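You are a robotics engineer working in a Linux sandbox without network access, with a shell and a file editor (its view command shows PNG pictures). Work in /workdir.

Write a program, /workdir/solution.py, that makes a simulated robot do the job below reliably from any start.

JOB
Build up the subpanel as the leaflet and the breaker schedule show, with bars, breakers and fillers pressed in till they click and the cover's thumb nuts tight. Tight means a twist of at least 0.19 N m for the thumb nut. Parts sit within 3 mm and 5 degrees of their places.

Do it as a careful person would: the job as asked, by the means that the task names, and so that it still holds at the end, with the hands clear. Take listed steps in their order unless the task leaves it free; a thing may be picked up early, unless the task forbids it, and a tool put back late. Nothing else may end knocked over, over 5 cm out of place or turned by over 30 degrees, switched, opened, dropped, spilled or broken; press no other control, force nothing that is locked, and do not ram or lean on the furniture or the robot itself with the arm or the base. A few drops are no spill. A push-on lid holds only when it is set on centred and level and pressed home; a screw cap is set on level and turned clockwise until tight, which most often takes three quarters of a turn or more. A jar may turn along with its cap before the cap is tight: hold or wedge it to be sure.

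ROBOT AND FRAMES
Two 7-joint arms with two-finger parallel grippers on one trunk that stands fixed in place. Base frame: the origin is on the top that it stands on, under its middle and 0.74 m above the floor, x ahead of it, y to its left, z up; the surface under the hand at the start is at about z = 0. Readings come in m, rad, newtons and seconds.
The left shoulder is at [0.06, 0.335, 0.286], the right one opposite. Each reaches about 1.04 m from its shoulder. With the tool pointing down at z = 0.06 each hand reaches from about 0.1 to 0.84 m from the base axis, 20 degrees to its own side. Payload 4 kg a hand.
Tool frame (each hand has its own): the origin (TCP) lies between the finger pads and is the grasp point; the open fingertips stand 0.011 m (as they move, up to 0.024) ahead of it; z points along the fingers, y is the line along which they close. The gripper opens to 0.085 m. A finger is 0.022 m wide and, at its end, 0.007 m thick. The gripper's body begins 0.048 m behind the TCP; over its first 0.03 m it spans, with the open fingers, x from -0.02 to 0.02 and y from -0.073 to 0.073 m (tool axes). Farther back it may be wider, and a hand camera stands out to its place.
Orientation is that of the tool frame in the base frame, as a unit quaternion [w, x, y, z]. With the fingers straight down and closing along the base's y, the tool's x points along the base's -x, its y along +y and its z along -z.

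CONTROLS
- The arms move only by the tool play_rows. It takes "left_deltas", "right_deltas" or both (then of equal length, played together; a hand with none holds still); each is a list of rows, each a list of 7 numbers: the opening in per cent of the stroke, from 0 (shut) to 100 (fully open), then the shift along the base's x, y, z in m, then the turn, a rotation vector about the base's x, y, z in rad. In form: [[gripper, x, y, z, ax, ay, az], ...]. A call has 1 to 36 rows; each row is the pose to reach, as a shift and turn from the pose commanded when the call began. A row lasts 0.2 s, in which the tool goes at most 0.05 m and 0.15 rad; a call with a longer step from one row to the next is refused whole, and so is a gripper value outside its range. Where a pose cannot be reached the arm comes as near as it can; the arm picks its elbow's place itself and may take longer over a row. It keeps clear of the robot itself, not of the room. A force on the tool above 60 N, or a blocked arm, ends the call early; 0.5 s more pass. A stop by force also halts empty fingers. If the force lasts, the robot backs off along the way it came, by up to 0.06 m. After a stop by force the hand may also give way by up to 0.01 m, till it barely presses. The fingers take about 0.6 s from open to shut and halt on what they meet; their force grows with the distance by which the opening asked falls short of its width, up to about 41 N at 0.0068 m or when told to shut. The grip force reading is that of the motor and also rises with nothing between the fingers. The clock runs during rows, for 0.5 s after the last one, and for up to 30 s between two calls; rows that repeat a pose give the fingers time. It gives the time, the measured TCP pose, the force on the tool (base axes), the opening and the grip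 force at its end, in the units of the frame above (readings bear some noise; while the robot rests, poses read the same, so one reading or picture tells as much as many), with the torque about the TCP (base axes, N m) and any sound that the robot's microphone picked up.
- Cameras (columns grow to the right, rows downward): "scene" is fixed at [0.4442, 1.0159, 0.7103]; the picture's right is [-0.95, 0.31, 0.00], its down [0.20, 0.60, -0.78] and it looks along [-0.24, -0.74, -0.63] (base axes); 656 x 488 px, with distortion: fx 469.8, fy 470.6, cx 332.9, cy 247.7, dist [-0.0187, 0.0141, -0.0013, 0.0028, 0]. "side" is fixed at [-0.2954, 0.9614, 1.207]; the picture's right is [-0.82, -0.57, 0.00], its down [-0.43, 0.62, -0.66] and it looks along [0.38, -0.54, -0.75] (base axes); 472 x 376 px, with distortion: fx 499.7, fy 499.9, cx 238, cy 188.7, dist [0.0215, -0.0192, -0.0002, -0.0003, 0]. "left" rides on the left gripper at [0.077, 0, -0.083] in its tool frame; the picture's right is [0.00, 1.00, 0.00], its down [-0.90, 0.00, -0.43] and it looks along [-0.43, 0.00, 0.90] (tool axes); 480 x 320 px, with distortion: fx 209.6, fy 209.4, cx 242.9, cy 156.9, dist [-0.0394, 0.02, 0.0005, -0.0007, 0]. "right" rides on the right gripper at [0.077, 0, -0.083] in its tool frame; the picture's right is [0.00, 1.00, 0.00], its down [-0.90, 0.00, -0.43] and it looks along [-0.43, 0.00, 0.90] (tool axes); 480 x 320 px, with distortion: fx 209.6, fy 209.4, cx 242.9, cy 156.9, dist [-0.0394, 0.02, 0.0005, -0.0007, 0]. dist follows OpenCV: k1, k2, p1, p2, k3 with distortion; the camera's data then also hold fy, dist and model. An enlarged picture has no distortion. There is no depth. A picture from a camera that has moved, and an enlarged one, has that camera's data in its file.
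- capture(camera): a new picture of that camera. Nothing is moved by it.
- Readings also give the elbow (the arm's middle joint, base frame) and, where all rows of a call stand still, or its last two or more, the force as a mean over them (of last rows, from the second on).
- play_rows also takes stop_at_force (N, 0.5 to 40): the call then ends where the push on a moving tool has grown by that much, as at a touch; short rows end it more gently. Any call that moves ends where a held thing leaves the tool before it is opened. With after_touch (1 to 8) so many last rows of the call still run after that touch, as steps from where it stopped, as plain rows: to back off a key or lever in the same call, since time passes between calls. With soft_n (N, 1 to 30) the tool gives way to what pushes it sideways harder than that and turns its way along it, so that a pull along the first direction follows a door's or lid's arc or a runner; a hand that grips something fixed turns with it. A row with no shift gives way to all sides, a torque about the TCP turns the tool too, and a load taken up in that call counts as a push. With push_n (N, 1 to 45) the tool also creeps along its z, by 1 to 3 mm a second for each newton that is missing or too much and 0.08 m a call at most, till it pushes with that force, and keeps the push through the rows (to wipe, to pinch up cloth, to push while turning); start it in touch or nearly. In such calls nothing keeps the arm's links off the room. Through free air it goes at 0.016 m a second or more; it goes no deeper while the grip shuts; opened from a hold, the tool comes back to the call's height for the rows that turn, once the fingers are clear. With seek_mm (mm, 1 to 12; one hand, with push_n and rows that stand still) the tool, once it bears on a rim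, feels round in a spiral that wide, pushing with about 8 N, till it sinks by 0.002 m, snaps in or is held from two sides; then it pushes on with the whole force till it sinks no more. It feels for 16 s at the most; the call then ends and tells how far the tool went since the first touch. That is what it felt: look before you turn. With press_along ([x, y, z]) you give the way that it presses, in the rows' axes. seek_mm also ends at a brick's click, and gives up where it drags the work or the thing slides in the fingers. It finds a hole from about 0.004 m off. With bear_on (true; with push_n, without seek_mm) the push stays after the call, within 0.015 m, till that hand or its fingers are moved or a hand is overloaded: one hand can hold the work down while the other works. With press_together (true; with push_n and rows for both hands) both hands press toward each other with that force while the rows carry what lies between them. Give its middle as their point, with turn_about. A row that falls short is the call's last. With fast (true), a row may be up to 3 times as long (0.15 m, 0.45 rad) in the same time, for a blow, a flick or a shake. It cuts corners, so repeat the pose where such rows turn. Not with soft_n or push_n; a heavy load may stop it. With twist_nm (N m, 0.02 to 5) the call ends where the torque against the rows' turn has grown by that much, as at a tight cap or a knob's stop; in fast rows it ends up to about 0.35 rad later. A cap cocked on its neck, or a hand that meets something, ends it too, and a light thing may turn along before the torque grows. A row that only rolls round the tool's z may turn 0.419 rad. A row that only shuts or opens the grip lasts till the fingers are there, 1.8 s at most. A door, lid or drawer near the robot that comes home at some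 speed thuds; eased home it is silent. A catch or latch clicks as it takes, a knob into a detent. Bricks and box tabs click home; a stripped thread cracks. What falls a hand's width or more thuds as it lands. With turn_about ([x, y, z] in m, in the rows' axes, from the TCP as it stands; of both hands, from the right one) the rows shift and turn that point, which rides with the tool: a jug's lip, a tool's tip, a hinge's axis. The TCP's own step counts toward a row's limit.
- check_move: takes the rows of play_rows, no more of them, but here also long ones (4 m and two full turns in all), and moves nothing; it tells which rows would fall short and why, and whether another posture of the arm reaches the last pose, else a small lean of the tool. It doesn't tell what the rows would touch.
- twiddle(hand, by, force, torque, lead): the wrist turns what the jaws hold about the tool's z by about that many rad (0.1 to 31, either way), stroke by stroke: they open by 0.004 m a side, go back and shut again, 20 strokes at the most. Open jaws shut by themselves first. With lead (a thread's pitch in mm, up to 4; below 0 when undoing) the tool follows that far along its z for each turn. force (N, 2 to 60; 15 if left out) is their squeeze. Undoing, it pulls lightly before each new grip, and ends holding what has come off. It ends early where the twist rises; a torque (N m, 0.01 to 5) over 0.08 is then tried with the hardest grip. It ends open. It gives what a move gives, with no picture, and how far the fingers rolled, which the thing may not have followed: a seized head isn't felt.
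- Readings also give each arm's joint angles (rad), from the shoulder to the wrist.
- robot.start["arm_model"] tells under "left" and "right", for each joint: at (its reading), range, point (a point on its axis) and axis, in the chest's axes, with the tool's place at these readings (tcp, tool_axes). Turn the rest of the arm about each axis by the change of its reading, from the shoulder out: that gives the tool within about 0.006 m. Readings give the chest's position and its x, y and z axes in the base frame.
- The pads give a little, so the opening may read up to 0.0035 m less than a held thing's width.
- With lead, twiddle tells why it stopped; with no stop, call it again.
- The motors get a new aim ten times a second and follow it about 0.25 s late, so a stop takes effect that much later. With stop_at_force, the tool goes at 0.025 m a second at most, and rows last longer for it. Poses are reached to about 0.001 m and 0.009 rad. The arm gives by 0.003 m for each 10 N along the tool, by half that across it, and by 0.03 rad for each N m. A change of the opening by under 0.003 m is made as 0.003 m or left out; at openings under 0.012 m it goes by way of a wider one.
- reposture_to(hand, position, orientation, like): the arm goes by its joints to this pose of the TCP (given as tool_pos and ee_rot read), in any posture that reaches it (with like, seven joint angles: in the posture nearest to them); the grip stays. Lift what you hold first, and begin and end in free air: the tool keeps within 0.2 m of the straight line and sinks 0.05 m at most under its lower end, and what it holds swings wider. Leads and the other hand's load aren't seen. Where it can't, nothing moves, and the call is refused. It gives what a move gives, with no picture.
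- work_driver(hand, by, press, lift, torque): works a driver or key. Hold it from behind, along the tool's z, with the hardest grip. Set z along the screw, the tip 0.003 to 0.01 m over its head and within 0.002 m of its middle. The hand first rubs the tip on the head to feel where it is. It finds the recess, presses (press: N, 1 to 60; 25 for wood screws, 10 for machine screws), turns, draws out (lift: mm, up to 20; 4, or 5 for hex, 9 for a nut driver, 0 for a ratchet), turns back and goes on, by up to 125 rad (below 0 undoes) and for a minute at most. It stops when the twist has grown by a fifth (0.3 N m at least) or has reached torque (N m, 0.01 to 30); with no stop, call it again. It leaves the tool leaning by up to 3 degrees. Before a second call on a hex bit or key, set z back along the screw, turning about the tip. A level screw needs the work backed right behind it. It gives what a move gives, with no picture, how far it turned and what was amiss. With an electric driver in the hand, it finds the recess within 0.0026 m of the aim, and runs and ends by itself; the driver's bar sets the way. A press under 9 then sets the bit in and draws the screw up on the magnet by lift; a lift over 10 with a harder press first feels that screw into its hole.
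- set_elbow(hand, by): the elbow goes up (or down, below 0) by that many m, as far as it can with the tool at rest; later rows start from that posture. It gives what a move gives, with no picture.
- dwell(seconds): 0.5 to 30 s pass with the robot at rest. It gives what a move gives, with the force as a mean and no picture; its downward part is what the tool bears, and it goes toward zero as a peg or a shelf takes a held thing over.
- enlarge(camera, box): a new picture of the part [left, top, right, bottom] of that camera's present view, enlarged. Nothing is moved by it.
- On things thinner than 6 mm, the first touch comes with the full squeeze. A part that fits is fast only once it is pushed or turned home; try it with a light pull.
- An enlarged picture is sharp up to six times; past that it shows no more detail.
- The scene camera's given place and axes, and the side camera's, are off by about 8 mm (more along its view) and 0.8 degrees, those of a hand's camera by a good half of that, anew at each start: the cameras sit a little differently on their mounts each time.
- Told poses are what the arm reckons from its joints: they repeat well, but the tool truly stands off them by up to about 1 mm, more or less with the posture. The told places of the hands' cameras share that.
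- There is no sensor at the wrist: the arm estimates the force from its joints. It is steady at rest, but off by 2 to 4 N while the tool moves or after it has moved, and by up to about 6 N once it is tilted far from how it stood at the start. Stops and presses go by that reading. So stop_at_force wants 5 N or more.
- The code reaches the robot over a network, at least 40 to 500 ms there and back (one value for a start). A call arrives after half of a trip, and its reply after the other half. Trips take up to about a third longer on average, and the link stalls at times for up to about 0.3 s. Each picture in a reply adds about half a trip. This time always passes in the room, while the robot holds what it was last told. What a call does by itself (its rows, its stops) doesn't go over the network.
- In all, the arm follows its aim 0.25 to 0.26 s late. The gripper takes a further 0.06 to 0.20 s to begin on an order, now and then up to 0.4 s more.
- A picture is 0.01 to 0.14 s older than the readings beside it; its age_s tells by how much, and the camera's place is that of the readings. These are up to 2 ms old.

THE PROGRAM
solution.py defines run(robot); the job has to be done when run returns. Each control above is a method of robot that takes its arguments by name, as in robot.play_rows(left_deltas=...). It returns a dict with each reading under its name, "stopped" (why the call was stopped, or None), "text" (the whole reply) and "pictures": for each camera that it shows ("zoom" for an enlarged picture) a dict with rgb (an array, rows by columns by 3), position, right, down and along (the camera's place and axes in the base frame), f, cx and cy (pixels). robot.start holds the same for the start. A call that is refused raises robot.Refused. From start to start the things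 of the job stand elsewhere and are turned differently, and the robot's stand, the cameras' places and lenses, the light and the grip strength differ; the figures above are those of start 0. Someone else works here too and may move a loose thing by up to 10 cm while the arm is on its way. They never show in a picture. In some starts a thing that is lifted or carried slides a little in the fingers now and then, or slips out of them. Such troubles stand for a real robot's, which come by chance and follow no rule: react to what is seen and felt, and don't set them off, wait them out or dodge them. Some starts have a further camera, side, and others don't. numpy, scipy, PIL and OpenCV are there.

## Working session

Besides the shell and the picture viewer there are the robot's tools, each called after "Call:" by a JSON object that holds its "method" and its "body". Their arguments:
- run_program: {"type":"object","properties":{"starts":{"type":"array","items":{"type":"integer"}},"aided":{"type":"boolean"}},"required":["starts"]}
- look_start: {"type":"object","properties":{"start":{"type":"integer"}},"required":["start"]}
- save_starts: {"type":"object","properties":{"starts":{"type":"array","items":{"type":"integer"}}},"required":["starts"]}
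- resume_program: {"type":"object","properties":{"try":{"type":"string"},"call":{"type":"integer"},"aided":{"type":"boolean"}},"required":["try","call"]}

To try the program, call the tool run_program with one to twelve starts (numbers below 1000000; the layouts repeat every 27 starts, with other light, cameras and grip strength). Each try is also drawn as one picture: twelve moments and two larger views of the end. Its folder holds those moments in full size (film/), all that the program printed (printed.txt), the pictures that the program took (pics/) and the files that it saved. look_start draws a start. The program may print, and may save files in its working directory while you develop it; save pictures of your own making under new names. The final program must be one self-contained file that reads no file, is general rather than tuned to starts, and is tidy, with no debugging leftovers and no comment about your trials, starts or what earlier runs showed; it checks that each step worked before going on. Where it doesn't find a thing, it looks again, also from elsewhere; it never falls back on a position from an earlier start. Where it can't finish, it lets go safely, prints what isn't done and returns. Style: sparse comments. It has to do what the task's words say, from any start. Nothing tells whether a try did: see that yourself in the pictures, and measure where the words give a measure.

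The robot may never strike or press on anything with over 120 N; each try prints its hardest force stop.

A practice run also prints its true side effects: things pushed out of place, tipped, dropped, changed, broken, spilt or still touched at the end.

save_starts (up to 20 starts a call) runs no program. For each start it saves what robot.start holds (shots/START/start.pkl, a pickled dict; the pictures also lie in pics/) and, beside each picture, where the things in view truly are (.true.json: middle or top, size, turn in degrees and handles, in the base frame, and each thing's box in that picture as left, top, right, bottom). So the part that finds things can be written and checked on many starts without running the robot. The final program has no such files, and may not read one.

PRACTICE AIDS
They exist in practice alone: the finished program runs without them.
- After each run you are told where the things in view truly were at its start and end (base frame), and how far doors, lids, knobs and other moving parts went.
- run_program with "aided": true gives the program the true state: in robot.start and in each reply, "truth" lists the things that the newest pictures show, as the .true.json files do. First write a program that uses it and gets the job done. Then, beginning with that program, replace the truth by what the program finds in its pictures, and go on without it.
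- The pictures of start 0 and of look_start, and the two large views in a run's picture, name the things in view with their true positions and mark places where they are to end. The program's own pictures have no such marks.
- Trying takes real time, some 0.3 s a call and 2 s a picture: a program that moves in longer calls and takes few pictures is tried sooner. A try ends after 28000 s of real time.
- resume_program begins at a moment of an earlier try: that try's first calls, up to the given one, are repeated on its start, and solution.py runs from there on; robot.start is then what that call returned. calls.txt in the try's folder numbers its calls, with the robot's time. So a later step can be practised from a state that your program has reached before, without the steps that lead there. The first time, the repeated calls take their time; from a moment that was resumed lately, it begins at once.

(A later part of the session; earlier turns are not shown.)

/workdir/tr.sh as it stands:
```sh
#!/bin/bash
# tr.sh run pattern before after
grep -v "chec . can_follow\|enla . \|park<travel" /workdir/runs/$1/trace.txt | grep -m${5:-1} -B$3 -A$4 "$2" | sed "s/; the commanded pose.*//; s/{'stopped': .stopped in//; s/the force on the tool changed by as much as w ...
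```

```bash
cd /workdir && cat parts/70_build* src/dev_head.py src/full.py
```

```text
# ---------------------------------------------------------------- building up

TIGHT, THREAD = 0.36, 1.0
# How far above its seat a part that has found its way in may come to rest.
REST_GAPS = {'single': 0.0035, 'double': 0.0035, 'bar': 0.0042, 'filler': 0.0048, 'entry': 0.003, 'cover': 0.0018,
             'nut': 0.0085}


class Builder(Handler):
    """Seating the parts, step by step."""

    def look_at_box(self, arm):
        blockers = [(arm.load.part.shape, arm.tool @ arm.load.pose)] if arm.load else []
        view = arm.picture((40, 0, 440, 267))
        found = refit(self.table.built, arm.box, view, BOX_SEEN, BOX_LOST, 0.012, blockers=blockers)
        arm.box = found.pose
        return found

    def clicked(self, arm):
        return 'snap' in arm.heard or 'click' in arm.heard

    def press(self, arm, force, **options):
        self.move(arm, [arm.tool], rest=8, push_n=force, press_along=[0, 0, -1], **options)

    def press_home(self, arm):
        """Presses until the click is heard."""
        for force in (35, 45):
            if not self.clicked(arm):
                self.press(arm, force)
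        return self.clicked(arm)

    def lower(self, arm, goal, seek):
        """Lines the held part up over its seat and lowers it; tells whether it went in."""
        kind = arm.load.part.kind
        height = max(HOVER - goal[2, 3], 0.045)
        self.reach(arm, arm.box @ goal @ inverse(arm.load.pose), height)
        self.look_at_load(arm)
        if kind != 'cover':
            self.look_at_box(arm)
        tool = self.target = arm.box @ goal @ inverse(arm.load.pose)
        aside = arm.box[:3, 0] * MM * (1 if kind in BREAKERS else np.sign(goal[0, 3]) * (kind == 'filler'))
        self.move(arm, [shifted(tool, height * Z + aside)], 0.02, rest=1)
        arm.heard = ''
        if self.feel(arm, [shifted(tool, 0.009 * Z + aside), shifted(tool, 0.007 * Z)]):
            self.feel(arm, [tool], 0.002)
        if seek and arm.tool[2, 3] - tool[2, 3] > REST_GAPS[kind]:
            self.press(arm, 10, seek_mm=4)
        return arm.tool[2, 3] - tool[2, 3] < REST_GAPS[kind]

    def tamp(self, part, seat):
        """Presses on the middle of a part in its seat, with the fingers shut."""
        for _, (arm, grasp, goal) in ranked(Planner(self, part, seat).ways_in(PRESSES[part.kind]))[:2]:
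            goal = inverse(self.table.box) @ goal
            arm.grip = 0
            self.reach(arm, arm.box @ goal @ grasp.tool, 0.06)
            self.look_at_box(arm)
            tool = arm.box @ goal @ grasp.tool
            self.move(arm, [shifted(tool, 0.06 * Z), shifted(tool, 0.03 * Z)], 0.02)
            arm.heard = ''
            self.feel(arm, [tool])
            home = self.press_home(arm)
            self.rise(arm, 0.06)
            if home:
                return True
        return False

    def screw_on(self, arm):
        """Turns the nut that stands on its stud till it is tight; one that does not run down is taken off again."""
        load, arm.load, start, turned = arm.load, None, arm.tool, 0
        # A leaning hand rolls askew to the nut, so it takes short strokes.
        leaning = start[2, 2] > -0.999
        for _ in range(100 if leaning else 7):
            reply = arm.call('twiddle', hand=arm.name, by=0.7 if leaning else 30, lead=THREAD, torque=TIGHT)
            turned += reply['fingers rolled']
            arm.set_grip(load.width + PLAY)
            if 'twist' in str(reply['stopped']) and 20 < turned < 60:
                return True
            if 'twist' in str(reply['stopped']) or 'hard' in str(reply['stopped']) or turned > 60:
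                break
            tool = shifted(start, -turned / (2 * np.pi) * THREAD * MM * Z)
            if leaning:
                self.feel(arm, [tool @ pose(turn(-0.35 * Z))], 0.02)
            else:
                self.rise(arm, 0.045)
                self.reach(arm, tool, 0.045)
                self.feel(arm, [tool])
        for _ in range(4):
            reply = arm.call('twiddle', hand=arm.name, by=-30, lead=-THREAD)
            if abs(arm.opening - load.width) < 0.0045:
                arm.load, arm.grip = load._replace(origin=None), 0
                break
            if reply['stopped']:
                break
        return False

    def seat(self, arm, goal):
        """Puts the held part into its seat and makes it fast; goal is that pose in the box."""
        part = arm.load.part
        for attempt in range(3):
            if self.lower(arm, goal, seek=attempt > 0):
                if part.kind == 'entry':
                    self.press(arm, 15)
                if part.kind in ('entry', 'cover', 'nut') or self.press_home(arm) or part.kind in PRESSES:
                    break
            if not self.feel(arm, [shifted(arm.tool, 0.03 * Z)]):
                break
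        else:
            raise Trouble(f'the {part.name} does not go into its seat')
        if part.kind == 'nut':
            fast = self.screw_on(arm)
        else:
            fast = part.kind not in PRESSES or self.clicked(arm)
            self.let_go(arm)
        self.rise(arm)
        if not fast and part.kind in PRESSES:
            fast = self.tamp(part, goal)
        if not fast or part.kind in ('entry', 'cover') and not self.inspect(arm, part, goal):
            raise Trouble(f'the {part.name} is not fast in its seat', apply(arm.box, goal[:3, 3]))
        self.table.built = self.table.built.joined(part.shape, goal)
        self.needed[part.name] -= 1

    def inspect(self, arm, part, goal):
        """Whether the part is seen in its seat."""
        T = arm.box @ goal
        view = arm.close_up(part.shape, T, 0.02)
        found = refit(part.shape, T, view, (0.001,) * 3 + (0.01,) * 3, (0.005,) * 3 + (0.1,) * 3, 0.008,
                      [(self.table.built, arm.box)])
        self.inspected = found
        return found.support > 0.4 and np.abs(apply(found.pose - T, part.shape.corners)).max() < 0.004

    def choose(self, name, seat):
        """The part to move next with its planner, what to do and how; a neighbour in the way goes first."""
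        parts = sorted((part for part in self.table.parts if part.name == name),
                       key=lambda part: np.linalg.norm(part.centre - self.table.box[:3, 3]) - (part.pose[2, 2] > 0.97)
                       - 2 * (part.score < SURE))
        for part in parts:
            planner = Planner(self, part, seat)
            way = planner.next_move(part.pose)
            if way:
                return part, planner, *way
        for part in parts:
            jam = part.centre if Planner(self, part, seat).seatings else apply(self.table.box, seat[:3, 3])
            others = sorted((other for other in self.table.parts if other is not part and other.kind != 'cover'
                             and np.linalg.norm(other.centre - jam) < 0.25),
                            key=lambda other: np.linalg.norm(other.centre - jam))[:5]
            if others and Planner(self, part, seat, others).next_move(part.pose):
                count = next(k for k in range(1, 6) if Planner(self, part, seat, others[:k]).next_move(part.pose))
                for other in others[:count][::-1]:
                    planner = Planner(self, other)
                    way = planner.set_aside(other.pose, lambda T: np.linalg.norm(T[:3, 3] - jam) > 0.25)
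                    if way:
                        return other, planner, *way
        if not parts:
            raise Trouble(f'no {name} is seen')
        self.table.forget(parts[0])
        raise Trouble(f'there is no way to take the {name}', parts[0].centre)

    def bring(self, name, seat):
        """Moves a part of that name until it is fast in the seat."""
        for _ in range(9):
            part, planner, action, move = self.choose(name, seat)
            if action == 'drag':
                self.drag(move.arm, part, move.grasp, move.goal)
                continue
            if action == 'seat' and part.kind == 'cover':
                self.backdrops.pop('cover', None)
                self.reach(move.arm, move.goal @ move.grasp.tool, 0.045)
                self.look_at_box(move.arm)
            self.pick(move.arm, part, move.grasp)
            if action == 'pass':
                _, meeting, grasp = planner.meeting(move.arm, move.grasp)
                self.hand_over(move.arm, meeting, grasp)
                action, move = planner.after_pass(self.other(move.arm), grasp)
            if action == 'seat':
                self.seat(move.arm, inverse(self.table.box) @ move.goal)
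                return
            self.set_down(move.arm, move.goal)
        raise Trouble(f'the {name} does not get nearer to its seat')

    def free_hands(self):
        for arm, _ in itertools.product(self.arms, range(3)):
            try:
                if arm.load:
                    self.put_down(arm)
            except Trouble as trouble:
                print('Trouble:', trouble)

    def find_again(self, name, place, attempt):
        """Looks around place, in the box, on the cover, at what is new on the table, and last over all of it."""
        searches = [lambda: self.search_on('box'), lambda: self.search_on('cover'),
                    lambda: self.take_stock(self.survey(attempt + 2)), self.search_oddities]
        if place is not None:
            self.look_around(place)
            searches[2:2] = self.search_oddities, lambda: self.search(self.arm_for(place), place * (1, 1, 0), 0.1)
        for search in searches:
            if self.missing()[name]:
                search()

    def install(self, name, place):
        """One step of the leaflet, tried again after each trouble unless the same one keeps coming."""
        seat, troubles, look_at = pose(p=np.array(place) * MM), Counter(), None
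        self.remember('box', BOX, self.table.box)
        while troubles.total() < 14 and max(troubles.values(), default=0) < 5:
            try:
                self.find_again(name, look_at, troubles.total())
                self.bring(name, seat)
                return True
            except Trouble as trouble:
                print(f'Trouble with the {name}:', trouble)
                troubles[str(trouble)] += 1
                look_at = trouble.place
                self.free_hands()
        return False


def run(robot):
    builder, open_steps = Builder(robot), list(STEPS)
    try:
        builder.get_bearings()
        while open_steps and builder.install(*open_steps[0]):
            open_steps.pop(0)
    except (Trouble, robot.Refused) as trouble:
        print('Trouble:', trouble)
    try:
        builder.free_hands()
        for arm in builder.arms:
            builder.park(arm)
    except (Trouble, robot.Refused) as trouble:
        print('Trouble:', trouble)
    print('Not done: ' + ', '.join(name for name, _ in open_steps) if open_steps else 'The subpanel is built up.')


import pickle, time as _time, os as _os, sys as _sys, traceback as _tb
np.set_printoptions(precision=2, suppress=True, linewidth=200)
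class Recorder:
    def __init__(s, robot, first=0):
        s._r=robot; s.t0=_time.time(); s.start=robot.start; s.Refused=robot.Refused; s.log=[]; s.truth=robot.start.get('truth'); s.t_robot=0; s.n=first; s.trace=open('trace.txt','w',buffering=1)
        if not first: pickle.dump(robot.start,open('start.pkl','wb'))
    def note(s,*a): print('   ',*a,file=s.trace)
    def __getattr__(s,name):
        if name.startswith('_'): raise AttributeError(name)
        def f(**k):
            if _time.time()-s.t0>CAP: raise SystemExit('dev time cap')
            t=_time.time(); fr=_sys._getframe(1); stack=[]
            while fr and len(stack)<8:
                if fr.f_code.co_name not in ('call','follow','move','picture','wrapped','run','<module>','<listcomp>') and 'solution' in fr.f_code.co_filename: stack.append(fr.f_code.co_name)
                fr=fr.f_back
            try: r=getattr(s._r,name)(**k)
            except s.Refused as e:
                s.log.append((name,k,str(e))); print(s.n,name,'REFUSED',e,file=s.trace); raise
            s.t_robot+=_time.time()-t; s.n+=1
            if r.get('truth'): s.truth=r['truth']
            d=dict(r); d['pictures']={c:{a:b for a,b in p.items() if a!='rgb'} for c,p in r.get('pictures',{}).items()}; d['dt']=_time.time()-t; d['n']=s.n
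            s.log.append((name,k,d))
            h=k.get('hand') or k.get('camera') or ('left' if 'left_deltas' in k else 'right')
            line=f"{s.n} {r.get('time_s',0):.0f}s {name[:4]} {h[0]} {'<'.join(stack[:3])}"
            if h+'_tool_pos' in r and name!='enlarge':
                line+=f" p{(np.array(r[h+'_tool_pos'])*1000).round(1)} F{np.array(r[h+'_wrist_force']).round(0)} w{r[h+'_grip_width']*1000:.1f}"
            extra={a:b for a,b in r.items() if not a.startswith(('left_','right_','chest')) and a not in ('time_s','text','pictures','truth') and 'joints allow' not in a and b}
            print(line,extra or '',file=s.trace); return r
        return f
    def dump(s): pickle.dump(s.log,open('log.pkl','wb'))
_View=View
_os.makedirs('views',exist_ok=True)
class View(_View):
    def __init__(s,z,a):
        _View.__init__(s,z,a); s.d=dict(z,hand=a.name,tool=a.tool,opening=a.opening,call=a.robot.n,error=a.camera_error,wood=a.wood)
        pickle.dump(s.d,open(f'views/{a.robot.n}.pkl','wb')); s.n=a.robot.n; s.d=None
def upgrade(s):
    if not isinstance(s.planes,list): s.planes=np.split(s.planes,s.first[1:]); s.balls=np.array([ball(x) for x in s.solids])
def save_state(c,tag):
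    robot=c.arms[0].robot
    st=dict(n=robot.n,readings={k:v for k,v in c.arms[0].readings.items() if k.startswith(('left_','right_'))},
        arms=[{k:v for k,v in vars(a).items() if k not in('robot','readings','load')} for a in c.arms],
        table={k:v for k,v in vars(c.table).items() if k not in('parts','built','phantoms')},parts=[(p.kind,p.name,p.pose,p.score) for p in c.table.parts],
        built=vars(c.table.built),rest={k:v for k,v in vars(c).items() if k in ('needed','done')})
    st['table']['clutter']=st['table']['clutter'].astype(np.float16)
    import gzip
    pickle.dump(st,gzip.open(f'state_{tag}.pkl','wb',1)); robot.note('STATE',tag,'at call',robot.n)
def load_state(cls,robot,path):
    import gzip
    st=pickle.load(gzip.open(path,'rb')); c=cls.__new__(cls); c.arms=[]; c.barred=[]; c.backdrops={}
    robot=Recorder(robot,st['n']) if robot is not None else None
    for d in st['arms']:
        a=Arm.__new__(Arm); vars(a).update(d); a.robot=robot; a.readings=st['readings']; a.load=None; c.arms.append(a)
    c.table=Table.__new__(Table); vars(c.table).update(st['table']); c.table.clutter=c.table.clutter.astype(np.float32)
    c.table.posts=[(p[0],p[-1]) for p in c.table.posts]; c.table.phantoms=[]; c.table.familiar=getattr(c.table,"familiar",cv2.dilate(c.table.strange.astype(np.uint8),disc(5))>0); c.table.parts=[Part(*p) for p in st['parts']]; c.table.built=Shape.__new__(Shape); vars(c.table.built).update(st['built']); upgrade(c.table.built); vars(c).update(st['rest'])
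    return c,robot
def spy(cls,name,after):
    f=getattr(cls,name)
    def wrapped(s,*a,**k):
        before=dict(parts=list(s.table.parts),load=[x.load for x in s.arms],box=[x.box for x in s.arms],poses=[x.pose for x in a if isinstance(x,Part)])
        try: r=f(s,*a,**k)
        except Trouble as e: r=e
        try: after(s,a,r,before)
        except Exception as e: s.arms[0].robot.note('SPY ERROR',name,repr(e))
        if isinstance(r,Trouble): raise r
        return r
    setattr(cls,name,wrapped)
def dpose(A,B,R=np.eye(3)):
    s=step_between(A,B); return np.r_[s[:3]@R*1000,np.degrees(s[3:]@R)].round(1)
FITS=[]
NAMES={'cable entry':'entry','subpanel cover':'cover','double breaker':'double','single breaker':'single','neutral bar':'bar','ground bar':'bar','filler plate':'filler','thumb nut':'nut'}
def _rec(robot,kind,T,prior=None):
    FITS.append((robot.n,kind,T,prior,robot.truth)); pickle.dump(FITS,open('fits.pkl','wb'))
def _true(robot,kind,T):
    tr=robot.truth; tr=tr['things'] if isinstance(tr,dict) else tr or []
    c=apply(T,SHAPES[kind].centre); t=min((t for t in tr if NAMES.get(t['name'])==kind),key=lambda t:np.linalg.norm(c-t['centre']),default=None)
    return f"true-est {((t['centre']-c)*1000).round(1)} z{t['centre'][2]} tilt {t['tilt']} yaw {t['yaw']}" if t else ''
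def _load(s,a,r,b):
    arm=a[0]; i=s.arms.index(arm)
    if isinstance(r,Trouble): arm.robot.note('load lost',r); _rec(arm.robot,b['load'][i].part.kind,arm.tool@b['load'][i].pose); return
    T=arm.tool@arm.load.pose
    arm.robot.note('load moved',dpose(b['load'][i].pose,arm.load.pose),r,_true(arm.robot,arm.load.part.kind,T)); _rec(arm.robot,arm.load.part.kind,T,arm.tool@b['load'][i].pose)
def _box(s,a,r,b):
    arm=a[0]; i=s.arms.index(arm)
    if isinstance(r,Trouble): arm.robot.note('box lost',r); _rec(arm.robot,'box',arm.box); return
    arm.robot.note('box moved',dpose(b['box'][i],arm.box),'support %.2f'%r.support); _rec(arm.robot,'box',r.pose,b['box'][i])
def _sight(s,a,r,b):
    a[0].robot.note('sight',a[1].name,dpose(b['poses'][0],a[1].pose),r if isinstance(r,Trouble) else 'score %.2f'%a[1].score,_true(a[0].robot,a[1].kind,a[1].pose)); _rec(a[0].robot,a[1].kind,a[1].pose,b['poses'][0])
def _inspect(s,a,r,b):
    arm,part,goal=a[:3]; T=arm.box@goal
    if isinstance(r,Trouble): arm.robot.note('inspect',r); return
    ok,r=r,s.inspected; arm.robot.note('inspect',ok,part.name,dpose(T,r.pose),'support %.2f'%r.support,'| seat',_true(arm.robot,part.kind,T)); _rec(arm.robot,part.kind,r.pose,T)
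def _lower(s,a,r,b):
    a[0].robot.note('lower',r,'gap %.1f'%((a[0].tool-s.target)[2,3]*1000) if hasattr(s,'target') else '')
def _choose(s,a,r,b):
    s.arms[0].robot.note('choose',r if isinstance(r,Trouble) else (r[0].name,r[0].centre.round(3),r[2],r[3].arm.name))
def _stock(s,a,r,b):
    s.arms[0].robot.note('stock missing',dict(s.missing()),[(p.name[:2],*(p.centre*1000).round().astype(int).tolist(),float(round(p.score,2))) for p in s.table.parts if p not in b['parts']])
for _n,_f in dict(look_at_load=_load,look_at_box=_box,sight=_sight,inspect=_inspect,lower=_lower,choose=_choose,take_stock=_stock).items(): spy(Builder,_n,_f)
_ff=find_fallen
def find_fallen(name,views,masks,table,area):
    place=TABLE.point(*np.argwhere(area).mean(0))
    robot=views[0].arm.robot; t=_time.process_time(); part=_ff(name,views,masks,table,area)
    pickle.dump(dict(name=name,views=[v.n for v in views],ref=next((b[0].n for b in CELLS[0].backdrops.values() if np.abs(b[0].tool-views[0].tool).max()<0.015),None),place=place,box=table.box,built=vars(table.built),parts=[(p.kind,p.name,p.pose,p.score) for p in table.parts],found=part and (part.pose,part.score),truth=robot.truth),open(f'fallen_{robot.n}.pkl','wb'))
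    robot.note('fallen',name,'%.0fs'%(_time.process_time()-t),*((apply(inverse(table.box),part.centre)*1000,'up',part.pose[2,:3],'support %.2f'%part.score,_true(robot,part.kind,part.pose)) if part else ['not found']))
    if part: _rec(robot,part.kind,part.pose)
    return part
CELLS=[]
_print=print
def print(*a,**k):
    _print(*a,**k)
    if not k and ROBOT: ROBOT[0].note('PRINT',*a)
ROBOT=[]
_run=run
def run(robot):
    global Builder, STEPS
    t=_time.time(); B=Builder; first=globals().get('FIRST',0)
    if RESUME:
        c,robot=load_state(B,robot,RESUME[0]); first=RESUME[1]; c.get_bearings=lambda: None
    else:
        robot=Recorder(robot); c=B(robot)
    CELLS.append(c); ROBOT.append(robot); ALL=STEPS; STEPS=STEPS[first:LAST]; Builder=lambda robot: c; install=c.install
    def step(name,place):
        k=ALL.index((name,place)); save_state(c,k); robot.note('STEP',k,name); return install(name,place)
    c.install=step
    import cProfile,pstats; prof=cProfile.Profile() if PROFILE else None
    if DROPS: inject(c,robot)
    try: prof.runcall(_run,robot) if prof else _run(robot)
    finally:
        if prof: prof.dump_stats('prof.bin')
        robot.note('cpu',round(_time.process_time()))
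        robot.dump(); robot.note('real',round(_time.time()-t),round(robot.t_robot))

def inject(c,robot):
    """Dev only: lets go of the part on its way over the box, once in each of the steps in DROPS."""
    rng=np.random.default_rng(int(abs(c.arms[0].readings['left_tool_pos'][0])*1e5)+SEED); lower=c.lower; install=c.install; todo=[]
    def step(name,place):
        k=_ALL.index((name,place)); todo[:]=[k]*list(DROPS).count(k)
        done=install(name,place); robot.note('RESULT',k,name,done); _print('RESULT',k,name,done)
        if not done:
            c.needed[name]-=1
            for p in [p for p in c.table.parts if p.fallen]: c.table.parts.remove(p); c.table.built=c.table.built.joined(p.shape,inverse(c.table.box)@p.pose)
        return True
    def drop(arm,goal,seek):
        if not todo: return lower(arm,goal,seek)
        todo.pop(); c.park(c.other(arm))
        if SEED>=100:
            T=shifted(arm.box@goal@inverse(arm.load.pose),max(HOVER-goal[2,3],0.045)*Z); c.reach(arm,T,0); name=arm.load.part.name
            top=max(HOVER-goal[2,3],0.045); h=rng.uniform(0.3,1)*top; s=h/0.05
            P=nudged(shifted(T,(h-top)*Z),np.r_[rng.normal(size=2)*0.002*s,0,rng.normal(size=2)*0.05*s,rng.normal()*0.02*s],T[:3,3]+(h-top-0.02)*Z)
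            c.feel(arm,[P]); w=arm.load.width; arm.load=None; arm.set_grip(w+0.006); place=arm.tool[:3,3]; c.rise(arm,0.05)
            raise Trouble(f'the {name} DROPPED {len(todo)}',place)
        T=shifted(arm.box@goal@inverse(arm.load.pose),max(HOVER-goal[2,3],0.045)*Z)
        poses=arm.spaced(c.route(arm,T),0.045); margin=0.1 if arm.load.part.kind=='cover' else 0.01
        ks=[k for k,P in enumerate(poses[:-1]) if c.table.in_box(P[:3,3],margin) and k>0] or [len(poses)-2]
        k=rng.choice(ks); poses=poses[:k+2]; start=arm.tool[:3,3]
        if len(poses)>36: arm.follow(poses[:-20],0.045); poses=poses[-20:]
        rows=arm.rows(poses); name=arm.load.part.name; arm.grip=min(STROKE,arm.load.width+0.02); arm.load=None
        for r in rows[-2:]: r[0]=100*arm.grip/STROKE
        arm.call('play_rows',**{arm.name+'_deltas':rows}); back=start-arm.tool[:3,3]
        raise Trouble(f'the {name} DROPPED',arm.tool[:3,3]+back*0.03/max(0.15,np.linalg.norm(back)))
    c.install=step; c.lower=drop
_ALL=list(STEPS)
if globals().get('UNDO'):
    _call=Arm.call; _once=[1]
    def _fake(s,control,**k):
        r=_call(s,control,**k)
        if control=='twiddle' and _once: _once.clear(); r=dict(r,stopped='twist (FAKE)')
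        return r
    Arm.call=_fake
```

```bash
cd /workdir && cat parts/25_calib* parts/30_table* parts/35_strays*
```

```text
def is_aloft(T):
    """Whether the open hand is clear of the walls and of all that can stand on the table, unseen."""
    points = apply(T, hand_shape(85).corners)
    x, y, z = points.T
    by_robot = np.hypot(x[:, None] - (0, 0.06, 0.06), y[:, None] - (0, 0.335, -0.335)).min()
    return z.min() > 0.14 and (x < np.where(z > 0.3, 0.58, 0.52)).all() and y.max() < 0.74 and by_robot > 0.11


def orbit(arm, target, tilts, distances, count):
    """Poses for views of target from sides as different as can be."""
    leans = [(0, 0)] + list(itertools.product(np.array(tilts) * DEG, np.arange(0, 360, 30) * DEG))
    options = [viewpoint(target, tool_axes(yaw * DEG, *lean), distance)
               for lean in leans for yaw in range(0, 360, 30) for distance in distances]
    options = [T for T in options if arm.slack(T) > 0.2 and is_aloft(T)]
    chosen = options[:1]
    while options and len(chosen) < count:
        chosen.append(max(options, key=lambda T: min(
            3 * np.linalg.norm(T[:3, 2] - C[:3, 2]) + np.linalg.norm(T[:3, 0] - C[:3, 0]) for C in chosen)))
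    return sorted(chosen, key=lambda T: arm.posture(T)[6])


def calibrate(arm, views, box):
    """Sets the error of the arm's camera mount from views of the box, and gives the box's pose."""
    spread = (0.01, 0.01, 0.01, 0.02, 0.02, 0.02)
    for reach in (0.022, 0.006):
        sightings = []
        for view in views:
            found = box_in(view, box, spread, reach)
            if found.support > 0.55:
                noise = np.linalg.inv(found.information) + np.diag(np.repeat([0.4 * MM, 0.07 * DEG], 3) ** 2)
                sightings.append((view.told, inverse(view.camera) @ found.pose,
                                  np.linalg.cholesky(np.linalg.inv(noise)).T))

        def unpack(x, box=box):
            return pose(turn(x[3:6]), x[:3]), nudged(box, x[6:], box[:3, 3])

        def misfit(x):
            error, place = unpack(x)
            terms = [weight @ step_between(place, told @ error @ seen) for told, seen, weight in sightings]
            return np.concatenate(terms + [x[:6] / np.repeat([0.01, 0.02], 3), x[6:] / spread,
                                           place[:2, 2] / 0.002])

        arm.camera_error, box = unpack(least_squares(misfit, np.zeros(12), x_scale=0.001, loss='soft_l1').x)
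    return box
# ---------------------------------------------------------------- the table

class Table:
    """What stands on the table: the box with what is built into it, loose parts and other things."""

    def __init__(self, arms):
        self.box, self.built, self.parts, self.phantoms = pose(p=-Z), BOX, [], []
        self.field = self.area = self.strange = self.familiar = np.ones(TABLE.shape, bool)
        self.clutter = np.zeros(TABLE.shape, np.float32)
        self.posts = [(arm.shoulder, 0.36) for arm in arms] + [((0, 0), 2)]

    def things(self, without=()):
        return [(self.built, self.box)] + [(part.shape, part.pose) for part in self.parts if part not in without]

    def in_box(self, point, margin=0.0):
        return (np.abs(apply(inverse(self.box), point)[:2]) < BOX.corners.max(0)[:2] + margin).all()

    def forget(self, part):
        self.parts.remove(part)
        if part.score < SURE:
            self.phantoms.append(part)

    def is_credible(self, part):
        return all(np.linalg.norm(part.centre - phantom.centre) > 0.02 for phantom in self.phantoms)

    def map_clutter(self, views, place=None):
        """Heights for whatever is neither wood nor a known thing; cards at the back rise toward the wall."""
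        bare, odd = np.zeros((2, 2, *TABLE.shape), np.uint8)
        seen = np.zeros(TABLE.shape, bool)
        for view in views:
            mask = (view.foreground > 0.5).astype(np.float32)
            known = view.silhouette(self.things(), 5)
            mask[known & (mask > 0)] = 0.5
            for level, height in enumerate((0.01, 0.025)):
                values = view.on_plane(mask, height, np.nan)
                bare[level] += values < 0.25
                odd[level] += values > 0.75
                seen |= np.isfinite(values)
        strange = ((odd > ~self.strange) & (bare == 0)).any(0)
        if place is not None:
            seen &= TABLE.paint([drum(0.2, 0, 1, *place[:2])]) > 0
        self.strange = np.where(seen, strange, self.strange) & (cv2.dilate(footprints(self.things()), disc(5)) == 0)
        clutter = cv2.morphologyEx(self.strange.astype(np.uint8), cv2.MORPH_OPEN, disc(1))
        clutter = cv2.morphologyEx(clutter, cv2.MORPH_CLOSE, disc(9))
        clutter = cv2.morphologyEx(clutter, cv2.MORPH_OPEN, disc(4))
        x = TABLE.low[0] + CELL * np.arange(TABLE.shape[0])[:, None]
        front = np.maximum.accumulate(np.where(clutter, -1, x), 0)
        heights = np.where(front > 0.45, np.clip(1.9 * (x - front), 0.01, 0.28), 0.04) * clutter
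        wall = np.maximum(maximum_filter1d(front[-1], 250), 0.66)
        self.clutter = np.where(x > wall, 2, heights).astype(np.float32)

    def unexplained(self, view):
        """Where in the view a fallen part may show: not on wood, and less so on a known part."""
        loose = [(part.shape, part.pose) for part in self.parts if part.kind != 'cover']
        return (cv2.dilate(view.foreground, disc(4)) * (1 - 0.5 * view.silhouette(loose, 2))).astype(np.float32)

    def mark_out(self):
        """Parts are set down in the field, where the job's things lie, and looked for in the area around it."""
        hull = TABLE.paint([np.vstack([apply(T, shape.corners) for shape, T in self.things()])])
        beyond = CELL * cv2.distanceTransform(1 - hull, cv2.DIST_L2, 5)
        bulky = cv2.morphologyEx((self.clutter > 0).astype(np.uint8), cv2.MORPH_OPEN, np.ones((45, 45)))
        self.field, self.area = beyond < 0.02, (beyond < 0.35) & (cv2.erode(bulky, disc(4)) == 0)
        self.familiar = cv2.dilate(self.strange.astype(np.uint8), disc(5)) > 0

    def oddities(self):
        """Places of unknown things that have turned up since the first survey, the biggest first."""
        new = cv2.morphologyEx((self.strange & self.area & ~self.familiar).astype(np.uint8), cv2.MORPH_OPEN, disc(1))
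        _, _, stats, middles = cv2.connectedComponentsWithStats(new)
        return [TABLE.point(*middles[k, ::-1]) for k in np.argsort(-stats[:, 4])[1:] if stats[k, 4] > 20]

    def surface(self, without=(), box=True):
        things = [(PAN, self.box), *self.things(without)][0 if box else 2:]
        solids = [apply(T, solid) for shape, T in things for solid in shape.solids]
        solids += [drum(0.056, 0, height, *place[:2], sides=16) for place, height in self.posts]
        tops = np.zeros_like(self.clutter)
        for solid in sorted(solids, key=lambda solid: solid[:, 2].max()):
            TABLE.paint([solid], solid[:, 2].max(), tops)
        return tops

    def heights(self, without=(), box=True):
        """What the hands keep above."""
        tops = self.surface(without, box)
        return cv2.dilate(np.maximum(self.clutter, tops + np.float32(3 * MM) * (tops > 0)), disc(2))

    def admits(self, shape, T):
        """Whether the shape at T keeps clear of the box and of what is in it."""
        local = inverse(self.box) @ T
        points = apply(local, shape.points)
        points = points[points[:, 2] < 0.09]
        near = apply(inverse(local), self.built.points[self.built.points[:, 2] > 0.03])
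        near = near[np.abs(near[:, :2]).max(1) < 0.06]
        return not (PAN.contains(points).any() or self.built.contains(points).any() or shape.contains(near).any())

    def spots(self, heights):
        """Places among the job's things, each with the radius of bare wood around it."""
        room = CELL * cv2.distanceTransform((heights == 0).astype(np.uint8), cv2.DIST_L2, 5)
        cells = 12 * np.argwhere(((room > 0.015) & self.field)[::12, ::12])
        return np.array([np.r_[TABLE.point(*cell)[:2], room[tuple(cell)]] for cell in cells]).reshape(-1, 3)


def clearance(heights, shape, T):
    points = apply(T, shape.points)
    return (points[:, 2] - heights[TABLE.cells(points)]).min()
# ---------------------------------------------------------------- parts that have fallen

RANDOM = np.random.default_rng(0)
ASPECTS = unit(RANDOM.normal(size=(400, 3))).astype(np.float32)


@lru_cache(None)
def aspects(kind):
    """For each of the ASPECTS, some of the part's edge points seen from there, their tangents and their weight."""
    shape = SHAPES[kind]
    seen = [shape.visible_edges(shape.centre + 0.3 * direction)[0] for direction in ASPECTS]
    picks = np.array([indices[np.linspace(0, len(indices) - 1, 48).astype(int)] for indices in seen])
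    edges = np.concatenate([shape.points[picks] - shape.centre, shape.tangents[picks]], 1)
    return edges.transpose(0, 2, 1).astype(np.float32), np.array([len(indices) for indices in seen])


def edge_evidence(kind, R, centres, view, slopes):
    """How much of the part's edges the view bears out, for each of many poses."""
    edges, weights = aspects(kind)
    to_camera = inverse(view.camera)
    R, centres = (to_camera[:3, :3] @ R).astype(np.float32), apply(to_camera, centres).astype(np.float32)
    aspect = (np.einsum('nij,ni->nj', R, centres) @ ASPECTS.T).argmin(1)
    points, tangents = np.split(R @ edges[aspect], 2, 2)
    points = points + centres[..., None]
    x, y = (points[:, k] / np.maximum(points[:, 2], 0.005) for k in (0, 1))
    angle = np.arctan2(x * tangents[:, 2] - tangents[:, 0], tangents[:, 1] - y * tangents[:, 2])
    u, v = (np.clip(view.focal * w + middle + 0.5, 0, size - 1).astype(int)
            for w, middle, size in zip((x, y), view.middle, view.size))
    direction = (angle * 8 / np.pi + 16.5).astype(int) % 8
    return slopes.take((direction * view.size[1] + v) * view.size[0] + u).mean(1) * weights[aspect]


def tumbles(kind, count, chance, surface):
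    """Random poses, as turns and middles, of a part that has come down where chance is high."""
    shape = SHAPES[kind]
    sides = [resting(kind, up)[:3, :3] for up in ([Z] if kind == 'cover' else (X, Y, Z, Z, -X, -Y, -Z))]
    leans = RANDOM.normal(size=(count, 3)) * RANDOM.choice([0.02, 0.15, 0.4], (count, 1))
    leans[:, 2] = 0
    R = (Rotation.from_rotvec(leans) * Rotation.from_rotvec(RANDOM.uniform(0, 2 * np.pi, (count, 1)) * Z)).as_matrix()
    R = R @ np.array(sides)[RANDOM.integers(len(sides), size=count)]
    cells = np.argwhere(chance > 0)[RANDOM.choice((chance > 0).sum(), count, p=chance[chance > 0] / chance.sum())]
    centres = np.c_[TABLE.low + CELL * cells, np.zeros(count)]
    points = np.tensordot(RANDOM.permutation(shape.points)[:60] - shape.centre, R, (1, 2)) + centres
    centres[:, 2] = (surface[TABLE.cells(points)] - points[..., 2]).max(0)
    return R, centres


def anneal(kind, views, masks, R, centres):
    """Climbs from the best of many poses to where the views show the part's edges within their masks."""
    shape, tries, middle = SHAPES[kind], 1, centres.mean(0)
    for step, keep in ((4, 1000), (3, 400), (2, 200), (1.3, 80), (0.8, 30), (0.6, 10)):
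        scores = np.zeros(len(R))
        for view, mask in zip(views, masks):
            slopes = view.slopes(step * MM * view.focal / np.linalg.norm(view.camera[:3, 3] - middle))
            slopes = np.array([mask * (image - cv2.blur(image, (25, 25)) + 0.9) - 1 for image in slopes])
            slopes[:, [0, -1]] = slopes[..., [0, -1]] = -0.1
            for k in range(0, len(R), 2000):
                scores[k:k + 2000] += edge_evidence(kind, R[k:k + 2000], centres[k:k + 2000], view, slopes)
        best = scores.reshape(-1, tries).argmax(1) + np.arange(0, len(R), tries)
        best, tries = best[np.argsort(-scores[best])], 20
        axes = R[best, :, 2:] if kind == 'nut' else R[best]
        traits = np.c_[centres[best] / 0.008, axes.reshape(len(best), -1)].round()[:20 * keep]
        best = best[np.sort(np.unique(traits, axis=0, return_index=True)[1])[:keep]]
        moves = RANDOM.normal(size=(len(best), tries, 6)) * step * MM * np.sign(np.arange(tries))[:, None]
        moves = moves.reshape(-1, 6)
        R = Rotation.from_rotvec(1.2 * moves[:, 3:] / shape.radius).as_matrix() @ R[best].repeat(tries, 0)
        centres = centres[best].repeat(tries, 0) + 0.8 * moves[:, :3]
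    return [pose(r, centre - r @ shape.centre) for r, centre in zip(R[::tries], centres[::tries])]


def changes(before, after):
    """How surely each pixel has changed since a picture from about the same place."""
    old, new = (cv2.GaussianBlur(view.edge_image[..., :3] / np.float32(FINE), (0, 0), 1) for view in (before, after))
    corners = apply(after.camera, block((-0.1, 0.1), (-0.1, 0.1), [0.33]))
    matrix = cv2.getPerspectiveTransform(*(view.project(corners).astype(np.float32) for view in (before, after)))
    old = cv2.warpPerspective(old, matrix, after.size, borderMode=cv2.BORDER_REPLICATE)
    new = new * np.median(old / new, axis=(0, 1))
    step = np.maximum(new - cv2.dilate(old, disc(1)), cv2.erode(old, disc(1)) - new).max(2)
    return ramp(cv2.GaussianBlur(np.clip(step, 0, 30), (0, 0), 2), 6, 12)


def find_fallen(name, views, masks, table, area):
    """The part in any pose in the area, from views with masks of where it may show, or None."""
    kind = KINDS[name]
    shape = SHAPES[kind]
    chance = np.max([np.prod([view.on_plane(mask, z, 0.5) for view, mask in zip(views, masks)], 0)
                     for z in np.arange(0.008, 0.1, 0.012)], 0) * area
    if chance.max() < 0.1:
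        return None
    surface, fits = table.surface(), []
    R, centres = map(np.concatenate, zip(*(tumbles(kind, 10000, chance.astype(float), surface) for _ in range(12))))
    seats = [table.box @ pose(p=np.array(place) * MM + 0.002 * Z) for step, place in STEPS if step == name]
    for T in anneal(kind, views, masks, R, centres) + [T for T in seats if area[TABLE.cells(T[:3, 3])]]:
        others = neighbours(shape, T, table.things())
        found = fit(shape, T, views, (0.003,) * 3 + (0.1,) * 3, 0.003, blockers=others)
        points = apply(found.pose, shape.points)
        sunk = [other.contains(apply(inverse(at), points), -MM) & (points[:, 2] > 0.008) for other, at in others]
        sunk.append(points[:, 2] < -0.002)
        allowed = np.prod([sample(mask, view.project(points[view.shows(points)])).mean()
                           for view, mask in zip(views, masks) if view.shows(points).any()])
        shown = np.mean([view.shows(points) for view in views]) > 0.5
        fits.append((found.evidence * allowed * shown * (1 - 4 * np.any(sunk, 0).mean()), found))
    merit, found = best_of(fits)
    return Part(kind, name, found.pose, found.support, fallen=True) if merit > 0 and found.support > 0.45 else None
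```

```bash
cd /workdir && for r in 034_start140 034_start144 032_start115 032_start133; do echo "== $r"; ./tr.sh $r "pop" 12 5 | cut -c1-220; done
```

```text
== 034_start140
 box moved [ 0.8 -1. -0.4 -0. 0. 0.1] support 0.78
689 1515s play r lower<seat<bring p[ 280.6 -346.6 172.3] F[-2. -2. -2.] w40.0 
690 1518s play r feel<lower<seat p[ 281.1 -347.5 99.8] F[-1. -2. -1.] w40.0 row 16 (right hand): TOUCH
 lower False gap 12.5
691 1520s play r feel<seat<bring p[ 280.6 -348.3 129.6] F[-0. -1. -3.] w40.0 
692 1521s play r travel<reach<lower p[ 280.4 -346.3 172.8] F[-1. -1. -2.] w40.0 
 load moved [0. 0. 0. 0. 0. 0.] False true-est [ 0.8 -2.3 -9.8] z0.127 tilt 6 yaw 90.0
 box moved [ 0.2 -0.5 -0.2 -0. 0. 0. ] support 0.77
696 1524s play r lower<seat<bring p[ 281.7 -348.6 171.6] F[-2. -0. -3.] w40.0 
697 1528s play r feel<lower<seat p[ 280.7 -348. 99.7] F[-2. -0. 2.] w40.0 row 16 (right hand): TOUCH
698 1537s play r press<lower<seat p[ 280.8 -345.9 94.1] F[-2. -3. -1.] w40.0 row 9 (right hand): it sank and bears again, or is held from two sides
 lower False gap 6.9
699 1538s play r feel<seat<bring p[ 280.5 -345.8 95.3] F[-2. -3. 2.] w40.0 row 2 (right hand): TOUCH
700 1540s play r set_grip<let_go<seat p[ 280.3 -345.8 95.3] F[-2. -2. -1.] w46.5 
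701 1541s play r rise<seat<bring p[ 280.9 -345.2 193.9] F[-2. -0. -2.] w46.5 
 STATE 9 at call 701
 STEP 9 30 A breaker
702 1544s play r travel<view_from<look p[ 311.3 -413.5 308.6] F[-2. -0. -1.] w46.5 
== 034_start144
699 1368s play r pick<bring<install p[ 509.8 -571.7 139.7] F[-0. -0. 0.] w49.1 
700 1371s play r feel<pick<bring p[ 509.3 -573.3 70.5] F[ 1. -0. 3.] w49.1 
701 1372s play r set_grip<close<pick p[ 509.2 -573.3 70.3] F[ 0. -0. 3.] w40.0 
702 1374s play r rise<pick<bring p[ 509.2 -572.8 170.5] F[ 0. 2. -1.] w40.0 
703 1379s play r travel<reach<lower p[ 280.9 -347.8 169.9] F[ 1. 1. -1.] w40.0 
 load moved [ 0.2 -0.4 -0.5 0. -0.2 -0.7] True true-est [-0.1 0.4 1.6] z0.136 tilt 0 yaw 91.0
 box moved [ 0.7 -0.2 0.2 -0. 0. -0.1] support 0.75
707 1382s play r lower<seat<bring p[ 281.9 -348.2 171.2] F[ 0. 0. -2.] w40.0 
708 1386s play r feel<lower<seat p[ 281.3 -347.6 91.9] F[ 1. -0. -0.] w40.0 
709 1387s play r feel<lower<seat p[ 281.2 -347.3 86.6] F[1. 2. 2.] w40.0 
 lower True gap 1.3
710 1389s play r press<press_home<seat p[ 281. -347. 85.2] F[-0. 3. 32.] w40.0 {'heard': 'snap'}
711 1391s play r set_grip<let_go<seat p[ 281. -347.3 86.2] F[ 1. 0. -0.] w46.4 {'heard': 'pop'}
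712 1393s play r rise<seat<bring p[ 280.9 -347.9 174.7] F[ 1. -1. -1.] w46.4 
 STATE 12 at call 712
 STEP 12 cover
713 1400s play r travel<view_from<look p[ 314. -246.7 306. ] F[1. 0. 0.] w46.4 
714 1402s play r set_grip<view_from<look p[ 313.8 -247.2 305.8] F[1. 0. 0.] w85.2 
== 032_start115
187 535s play l feel<lower<seat p[345.4 217.8 48.9] F[-1. -1. -2.] w7.9 row 4 (left hand): TOUCH
 lower False gap 4.9
188 537s play l feel<seat<bring p[345.7 217.6 79.1] F[-0. 0. -3.] w7.9 
189 539s play l travel<reach<lower p[344.5 217.2 140.8] F[ 0. -1. -1.] w7.9 
 load moved [-0.1 0.1 -0.4 0. 0.1 -0.2] True true-est [ 4.1 -1.2 -0.1] z0.112 tilt 1 yaw -90.0
 box moved [ 0. -0.1 0.3 -0. 0. -0. ] support 0.76
193 544s play l lower<seat<bring p[346.3 217.2 140.4] F[-1. -1. -0.] w7.9 
194 548s play l feel<lower<seat p[345.6 217.2 50.3] F[-1. 0. -0.] w7.9 
195 550s play l feel<lower<seat p[345.8 217. 49.2] F[-1. -0. -0.] w7.9 row 4 (left hand): TOUCH
196 563s play l press<lower<seat p[341.6 217.2 44. ] F[-0. 1. -1.] w7.9 row 9 (left hand): it sank and bears again, or is held from two sides
 lower True gap 0.3
197 566s play l press<press_home<seat p[341.3 217.3 43.2] F[-7. 3. 36.] w7.9 {'heard': 'snap'}
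198 568s play l set_grip<let_go<seat p[341.4 217.1 44. ] F[-1. 0. -2.] w14.1 {'heard': 'pop'}
199 570s play l rise<seat<bring p[341.4 216.5 130.1] F[ 1. 0. -2.] w14.1 
 STATE 3 at call 199
 STEP 3 ground bar
200 576s play l travel<view_from<look p[333. 120.3 308.7] F[ 0. -1. -2.] w14.1 
201 577s play l travel<view_from<look p[333.1 120.5 308.6] F[ 1. -0. -2.] w14.1 
== 032_start133
 sight 10 A breaker [ 0.6 -0.1 -0.2 -0.3 -0.2 0.2] score 1.80 true-est [-0.5 -0.1 0.9] z0.036 tilt 0 yaw -60.0
481 1136s play r pick<bring<install p[ 508.3 -190.9 137. ] F[ 3. -0. 2.] w49.1 
482 1139s play r feel<pick<bring p[ 508.2 -191.9 67.6] F[ 0. -1. 1.] w49.1 
483 1142s play r set_grip<close<pick p[ 508.3 -191.8 67.7] F[ 0. -1. 1.] w40.0 
484 1144s play r rise<pick<bring p[ 508.4 -191.7 168.5] F[ 1. -2. -2.] w40.0 
485 1146s play r travel<reach<lower p[358.2 81.9 167.2] F[ 1. -1. -1.] w40.0 
 load moved [-0.8 0.6 0.3 -0.1 0. -0.2] True true-est [ 0.3 -0. -0.5] z0.134 tilt 0 yaw -90.0
 box moved [ 0.3 1.1 -0. -0. 0. 0.1] support 0.81
489 1150s play r lower<seat<bring p[358.8 81.1 167.8] F[-0. -1. -2.] w40.0 
490 1154s play r feel<lower<seat p[357.9 82.4 89.4] F[ 2. -1. 1.] w40.0 
491 1156s play r feel<lower<seat p[358.6 82.4 86.6] F[-1. -6. 6.] w40.0 
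 lower False gap 3.7
492 1158s play r feel<seat<bring p[358.4 83.1 112.6] F[ 2. -5. -4.] w40.0 {'heard': 'pop'}
493 1159s play r travel<reach<lower p[358.4 83.7 169.2] F[ 2. -1. -3.] w40.0 {'heard': 'pop, snap'}
 load moved [ 1.2 -0.1 0.3 -0.1 -0.1 0.2] True true-est [ 0.3 -0.3 -0.2] z0.136 tilt 0 yaw -90.0
 box moved [-0.2 0.2 -0. -0. 0. 0. ] support 0.81
497 1163s play r lower<seat<bring p[358.3 81.8 168. ] F[ 1. 0. -3.] w40.0 
498 1167s play r feel<lower<seat p[357.9 81.6 89.6] F[ 4. -2. -1.] w40.0 
```

```bash
cd /workdir && cat runs/03[24]_start*/trace.txt | grep -o "'heard': [^}]*" | sort | uniq -c; ls runs | tail -40; grep -c snap runs/034*/trace.txt; grep -c pop runs/034*/trace.txt
```

```text
      6 'heard': 'pop'
      1 'heard': 'pop', 'stopped in row 2 (right hand)': "the force on the tool changed by as much as was asked; the commanded pose now lies on the row's line, as far along as the tool got"
      1 'heard': 'pop', 'stopped in row 9 (right hand)': 'it sank and bears again, or is held from two sides; the commanded pose is now the measured one'
      1 'heard': 'pop, pop', 'stopped in row 9 (right hand)': 'it sank and bears again, or is held from two sides; the commanded pose is now the measured one'
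      1 'heard': 'pop, snap'
      1 'heard': 'pop, snap', 'stopped in row 9 (right hand)': 'it sank and bears again, or is held from two sides; the commanded pose is now the measured one'
    212 'heard': 'snap'
      1 'heard': 'snap', 'stopped in row 4 (right hand)': "the force on the tool changed by as much as was asked; the commanded pose now lies on the row's line, as far along as the tool got"
      1 'heard': 'snap', 'stopped in row 9 (right hand)': 'it sank and bears again, or is held from two sides; the commanded pose is now the measured one'
      2 'heard': 'snap, pop'
      2 'heard': 'snap, snap'
      1 'heard': 'thud', 'stopped (left hand)': 'the held thing left the tool; the commanded pose is now the measured one'
      1 'heard': 'thud', 'stopped in row 15 (left hand)': 'the held thing left the tool; the commanded pose is now the measured one'
      1 'heard': 'thud', 'stopped in row 16 (right hand)': 'the held thing left the tool; the commanded pose is now the measured one'
      1 'heard': 'thud', 'stopped in row 19 (right hand)': 'the held thing left the tool; the commanded pose is now the measured one'
      1 'heard': 'thud', 'stopped in row 3 (left hand)': 'the held thing left the tool; the commanded pose is now the measured one'
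      1 'heard': 'thud', 'stopped in row 4 (left hand)': 'the held thing left the tool; the commanded pose is now the measured one'
      1 'heard': 'thud', 'stopped in row 4 (right hand)': 'the held thing left the tool; the commanded pose is now the measured one'
      1 'heard': 'thud', 'stopped in row 5 (right hand)': 'the held thing left the tool; the commanded pose is now the measured one'
      1 'heard': 'thud', 'stopped in row 7 (right hand)': 'the held thing left the tool; the commanded pose is now the measured one'
      2 'heard': 'thud', 'stopped in row 8 (left hand)': 'the held thing left the tool; the commanded pose is now the measured one'
030_start100
030_start48
030_start60
030_start97
031_start108
031_start119
031_start124
031_start129
032_start111
032_start115
032_start121
032_start122
032_start126
032_start129
032_start132
032_start133
033_start109
033_start110
033_start112
033_start113
033_start116
033_start117
033_start120
033_start123
033_start125
033_start128
034_start136
034_start137
034_start139
034_start140
034_start143
034_start144
034_start147
034_start150
034_start152
034_start155
034_start158
034_start161
035_start143
036_start143
runs/034_start136/trace.txt:12
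runs/034_start137/trace.txt:12
runs/034_start139/trace.txt:12
runs/034_start140/trace.txt:12
runs/034_start143/trace.txt:12
runs/034_start144/trace.txt:12
runs/034_start147/trace.txt:12
runs/034_start150/trace.txt:13
runs/034_start152/trace.txt:0
runs/034_start155/trace.txt:12
runs/034_start158/trace.txt:13
runs/034_start161/trace.txt:12
runs/034_start136/trace.txt:0
runs/034_start137/trace.txt:0
runs/034_start139/trace.txt:1
runs/034_start140/trace.txt:1
runs/034_start143/trace.txt:0
runs/034_start144/trace.txt:1
runs/034_start147/trace.txt:0
runs/034_start150/trace.txt:5
runs/034_start152/trace.txt:0
runs/034_start155/trace.txt:0
runs/034_start158/trace.txt:1
runs/034_start161/trace.txt:0
```

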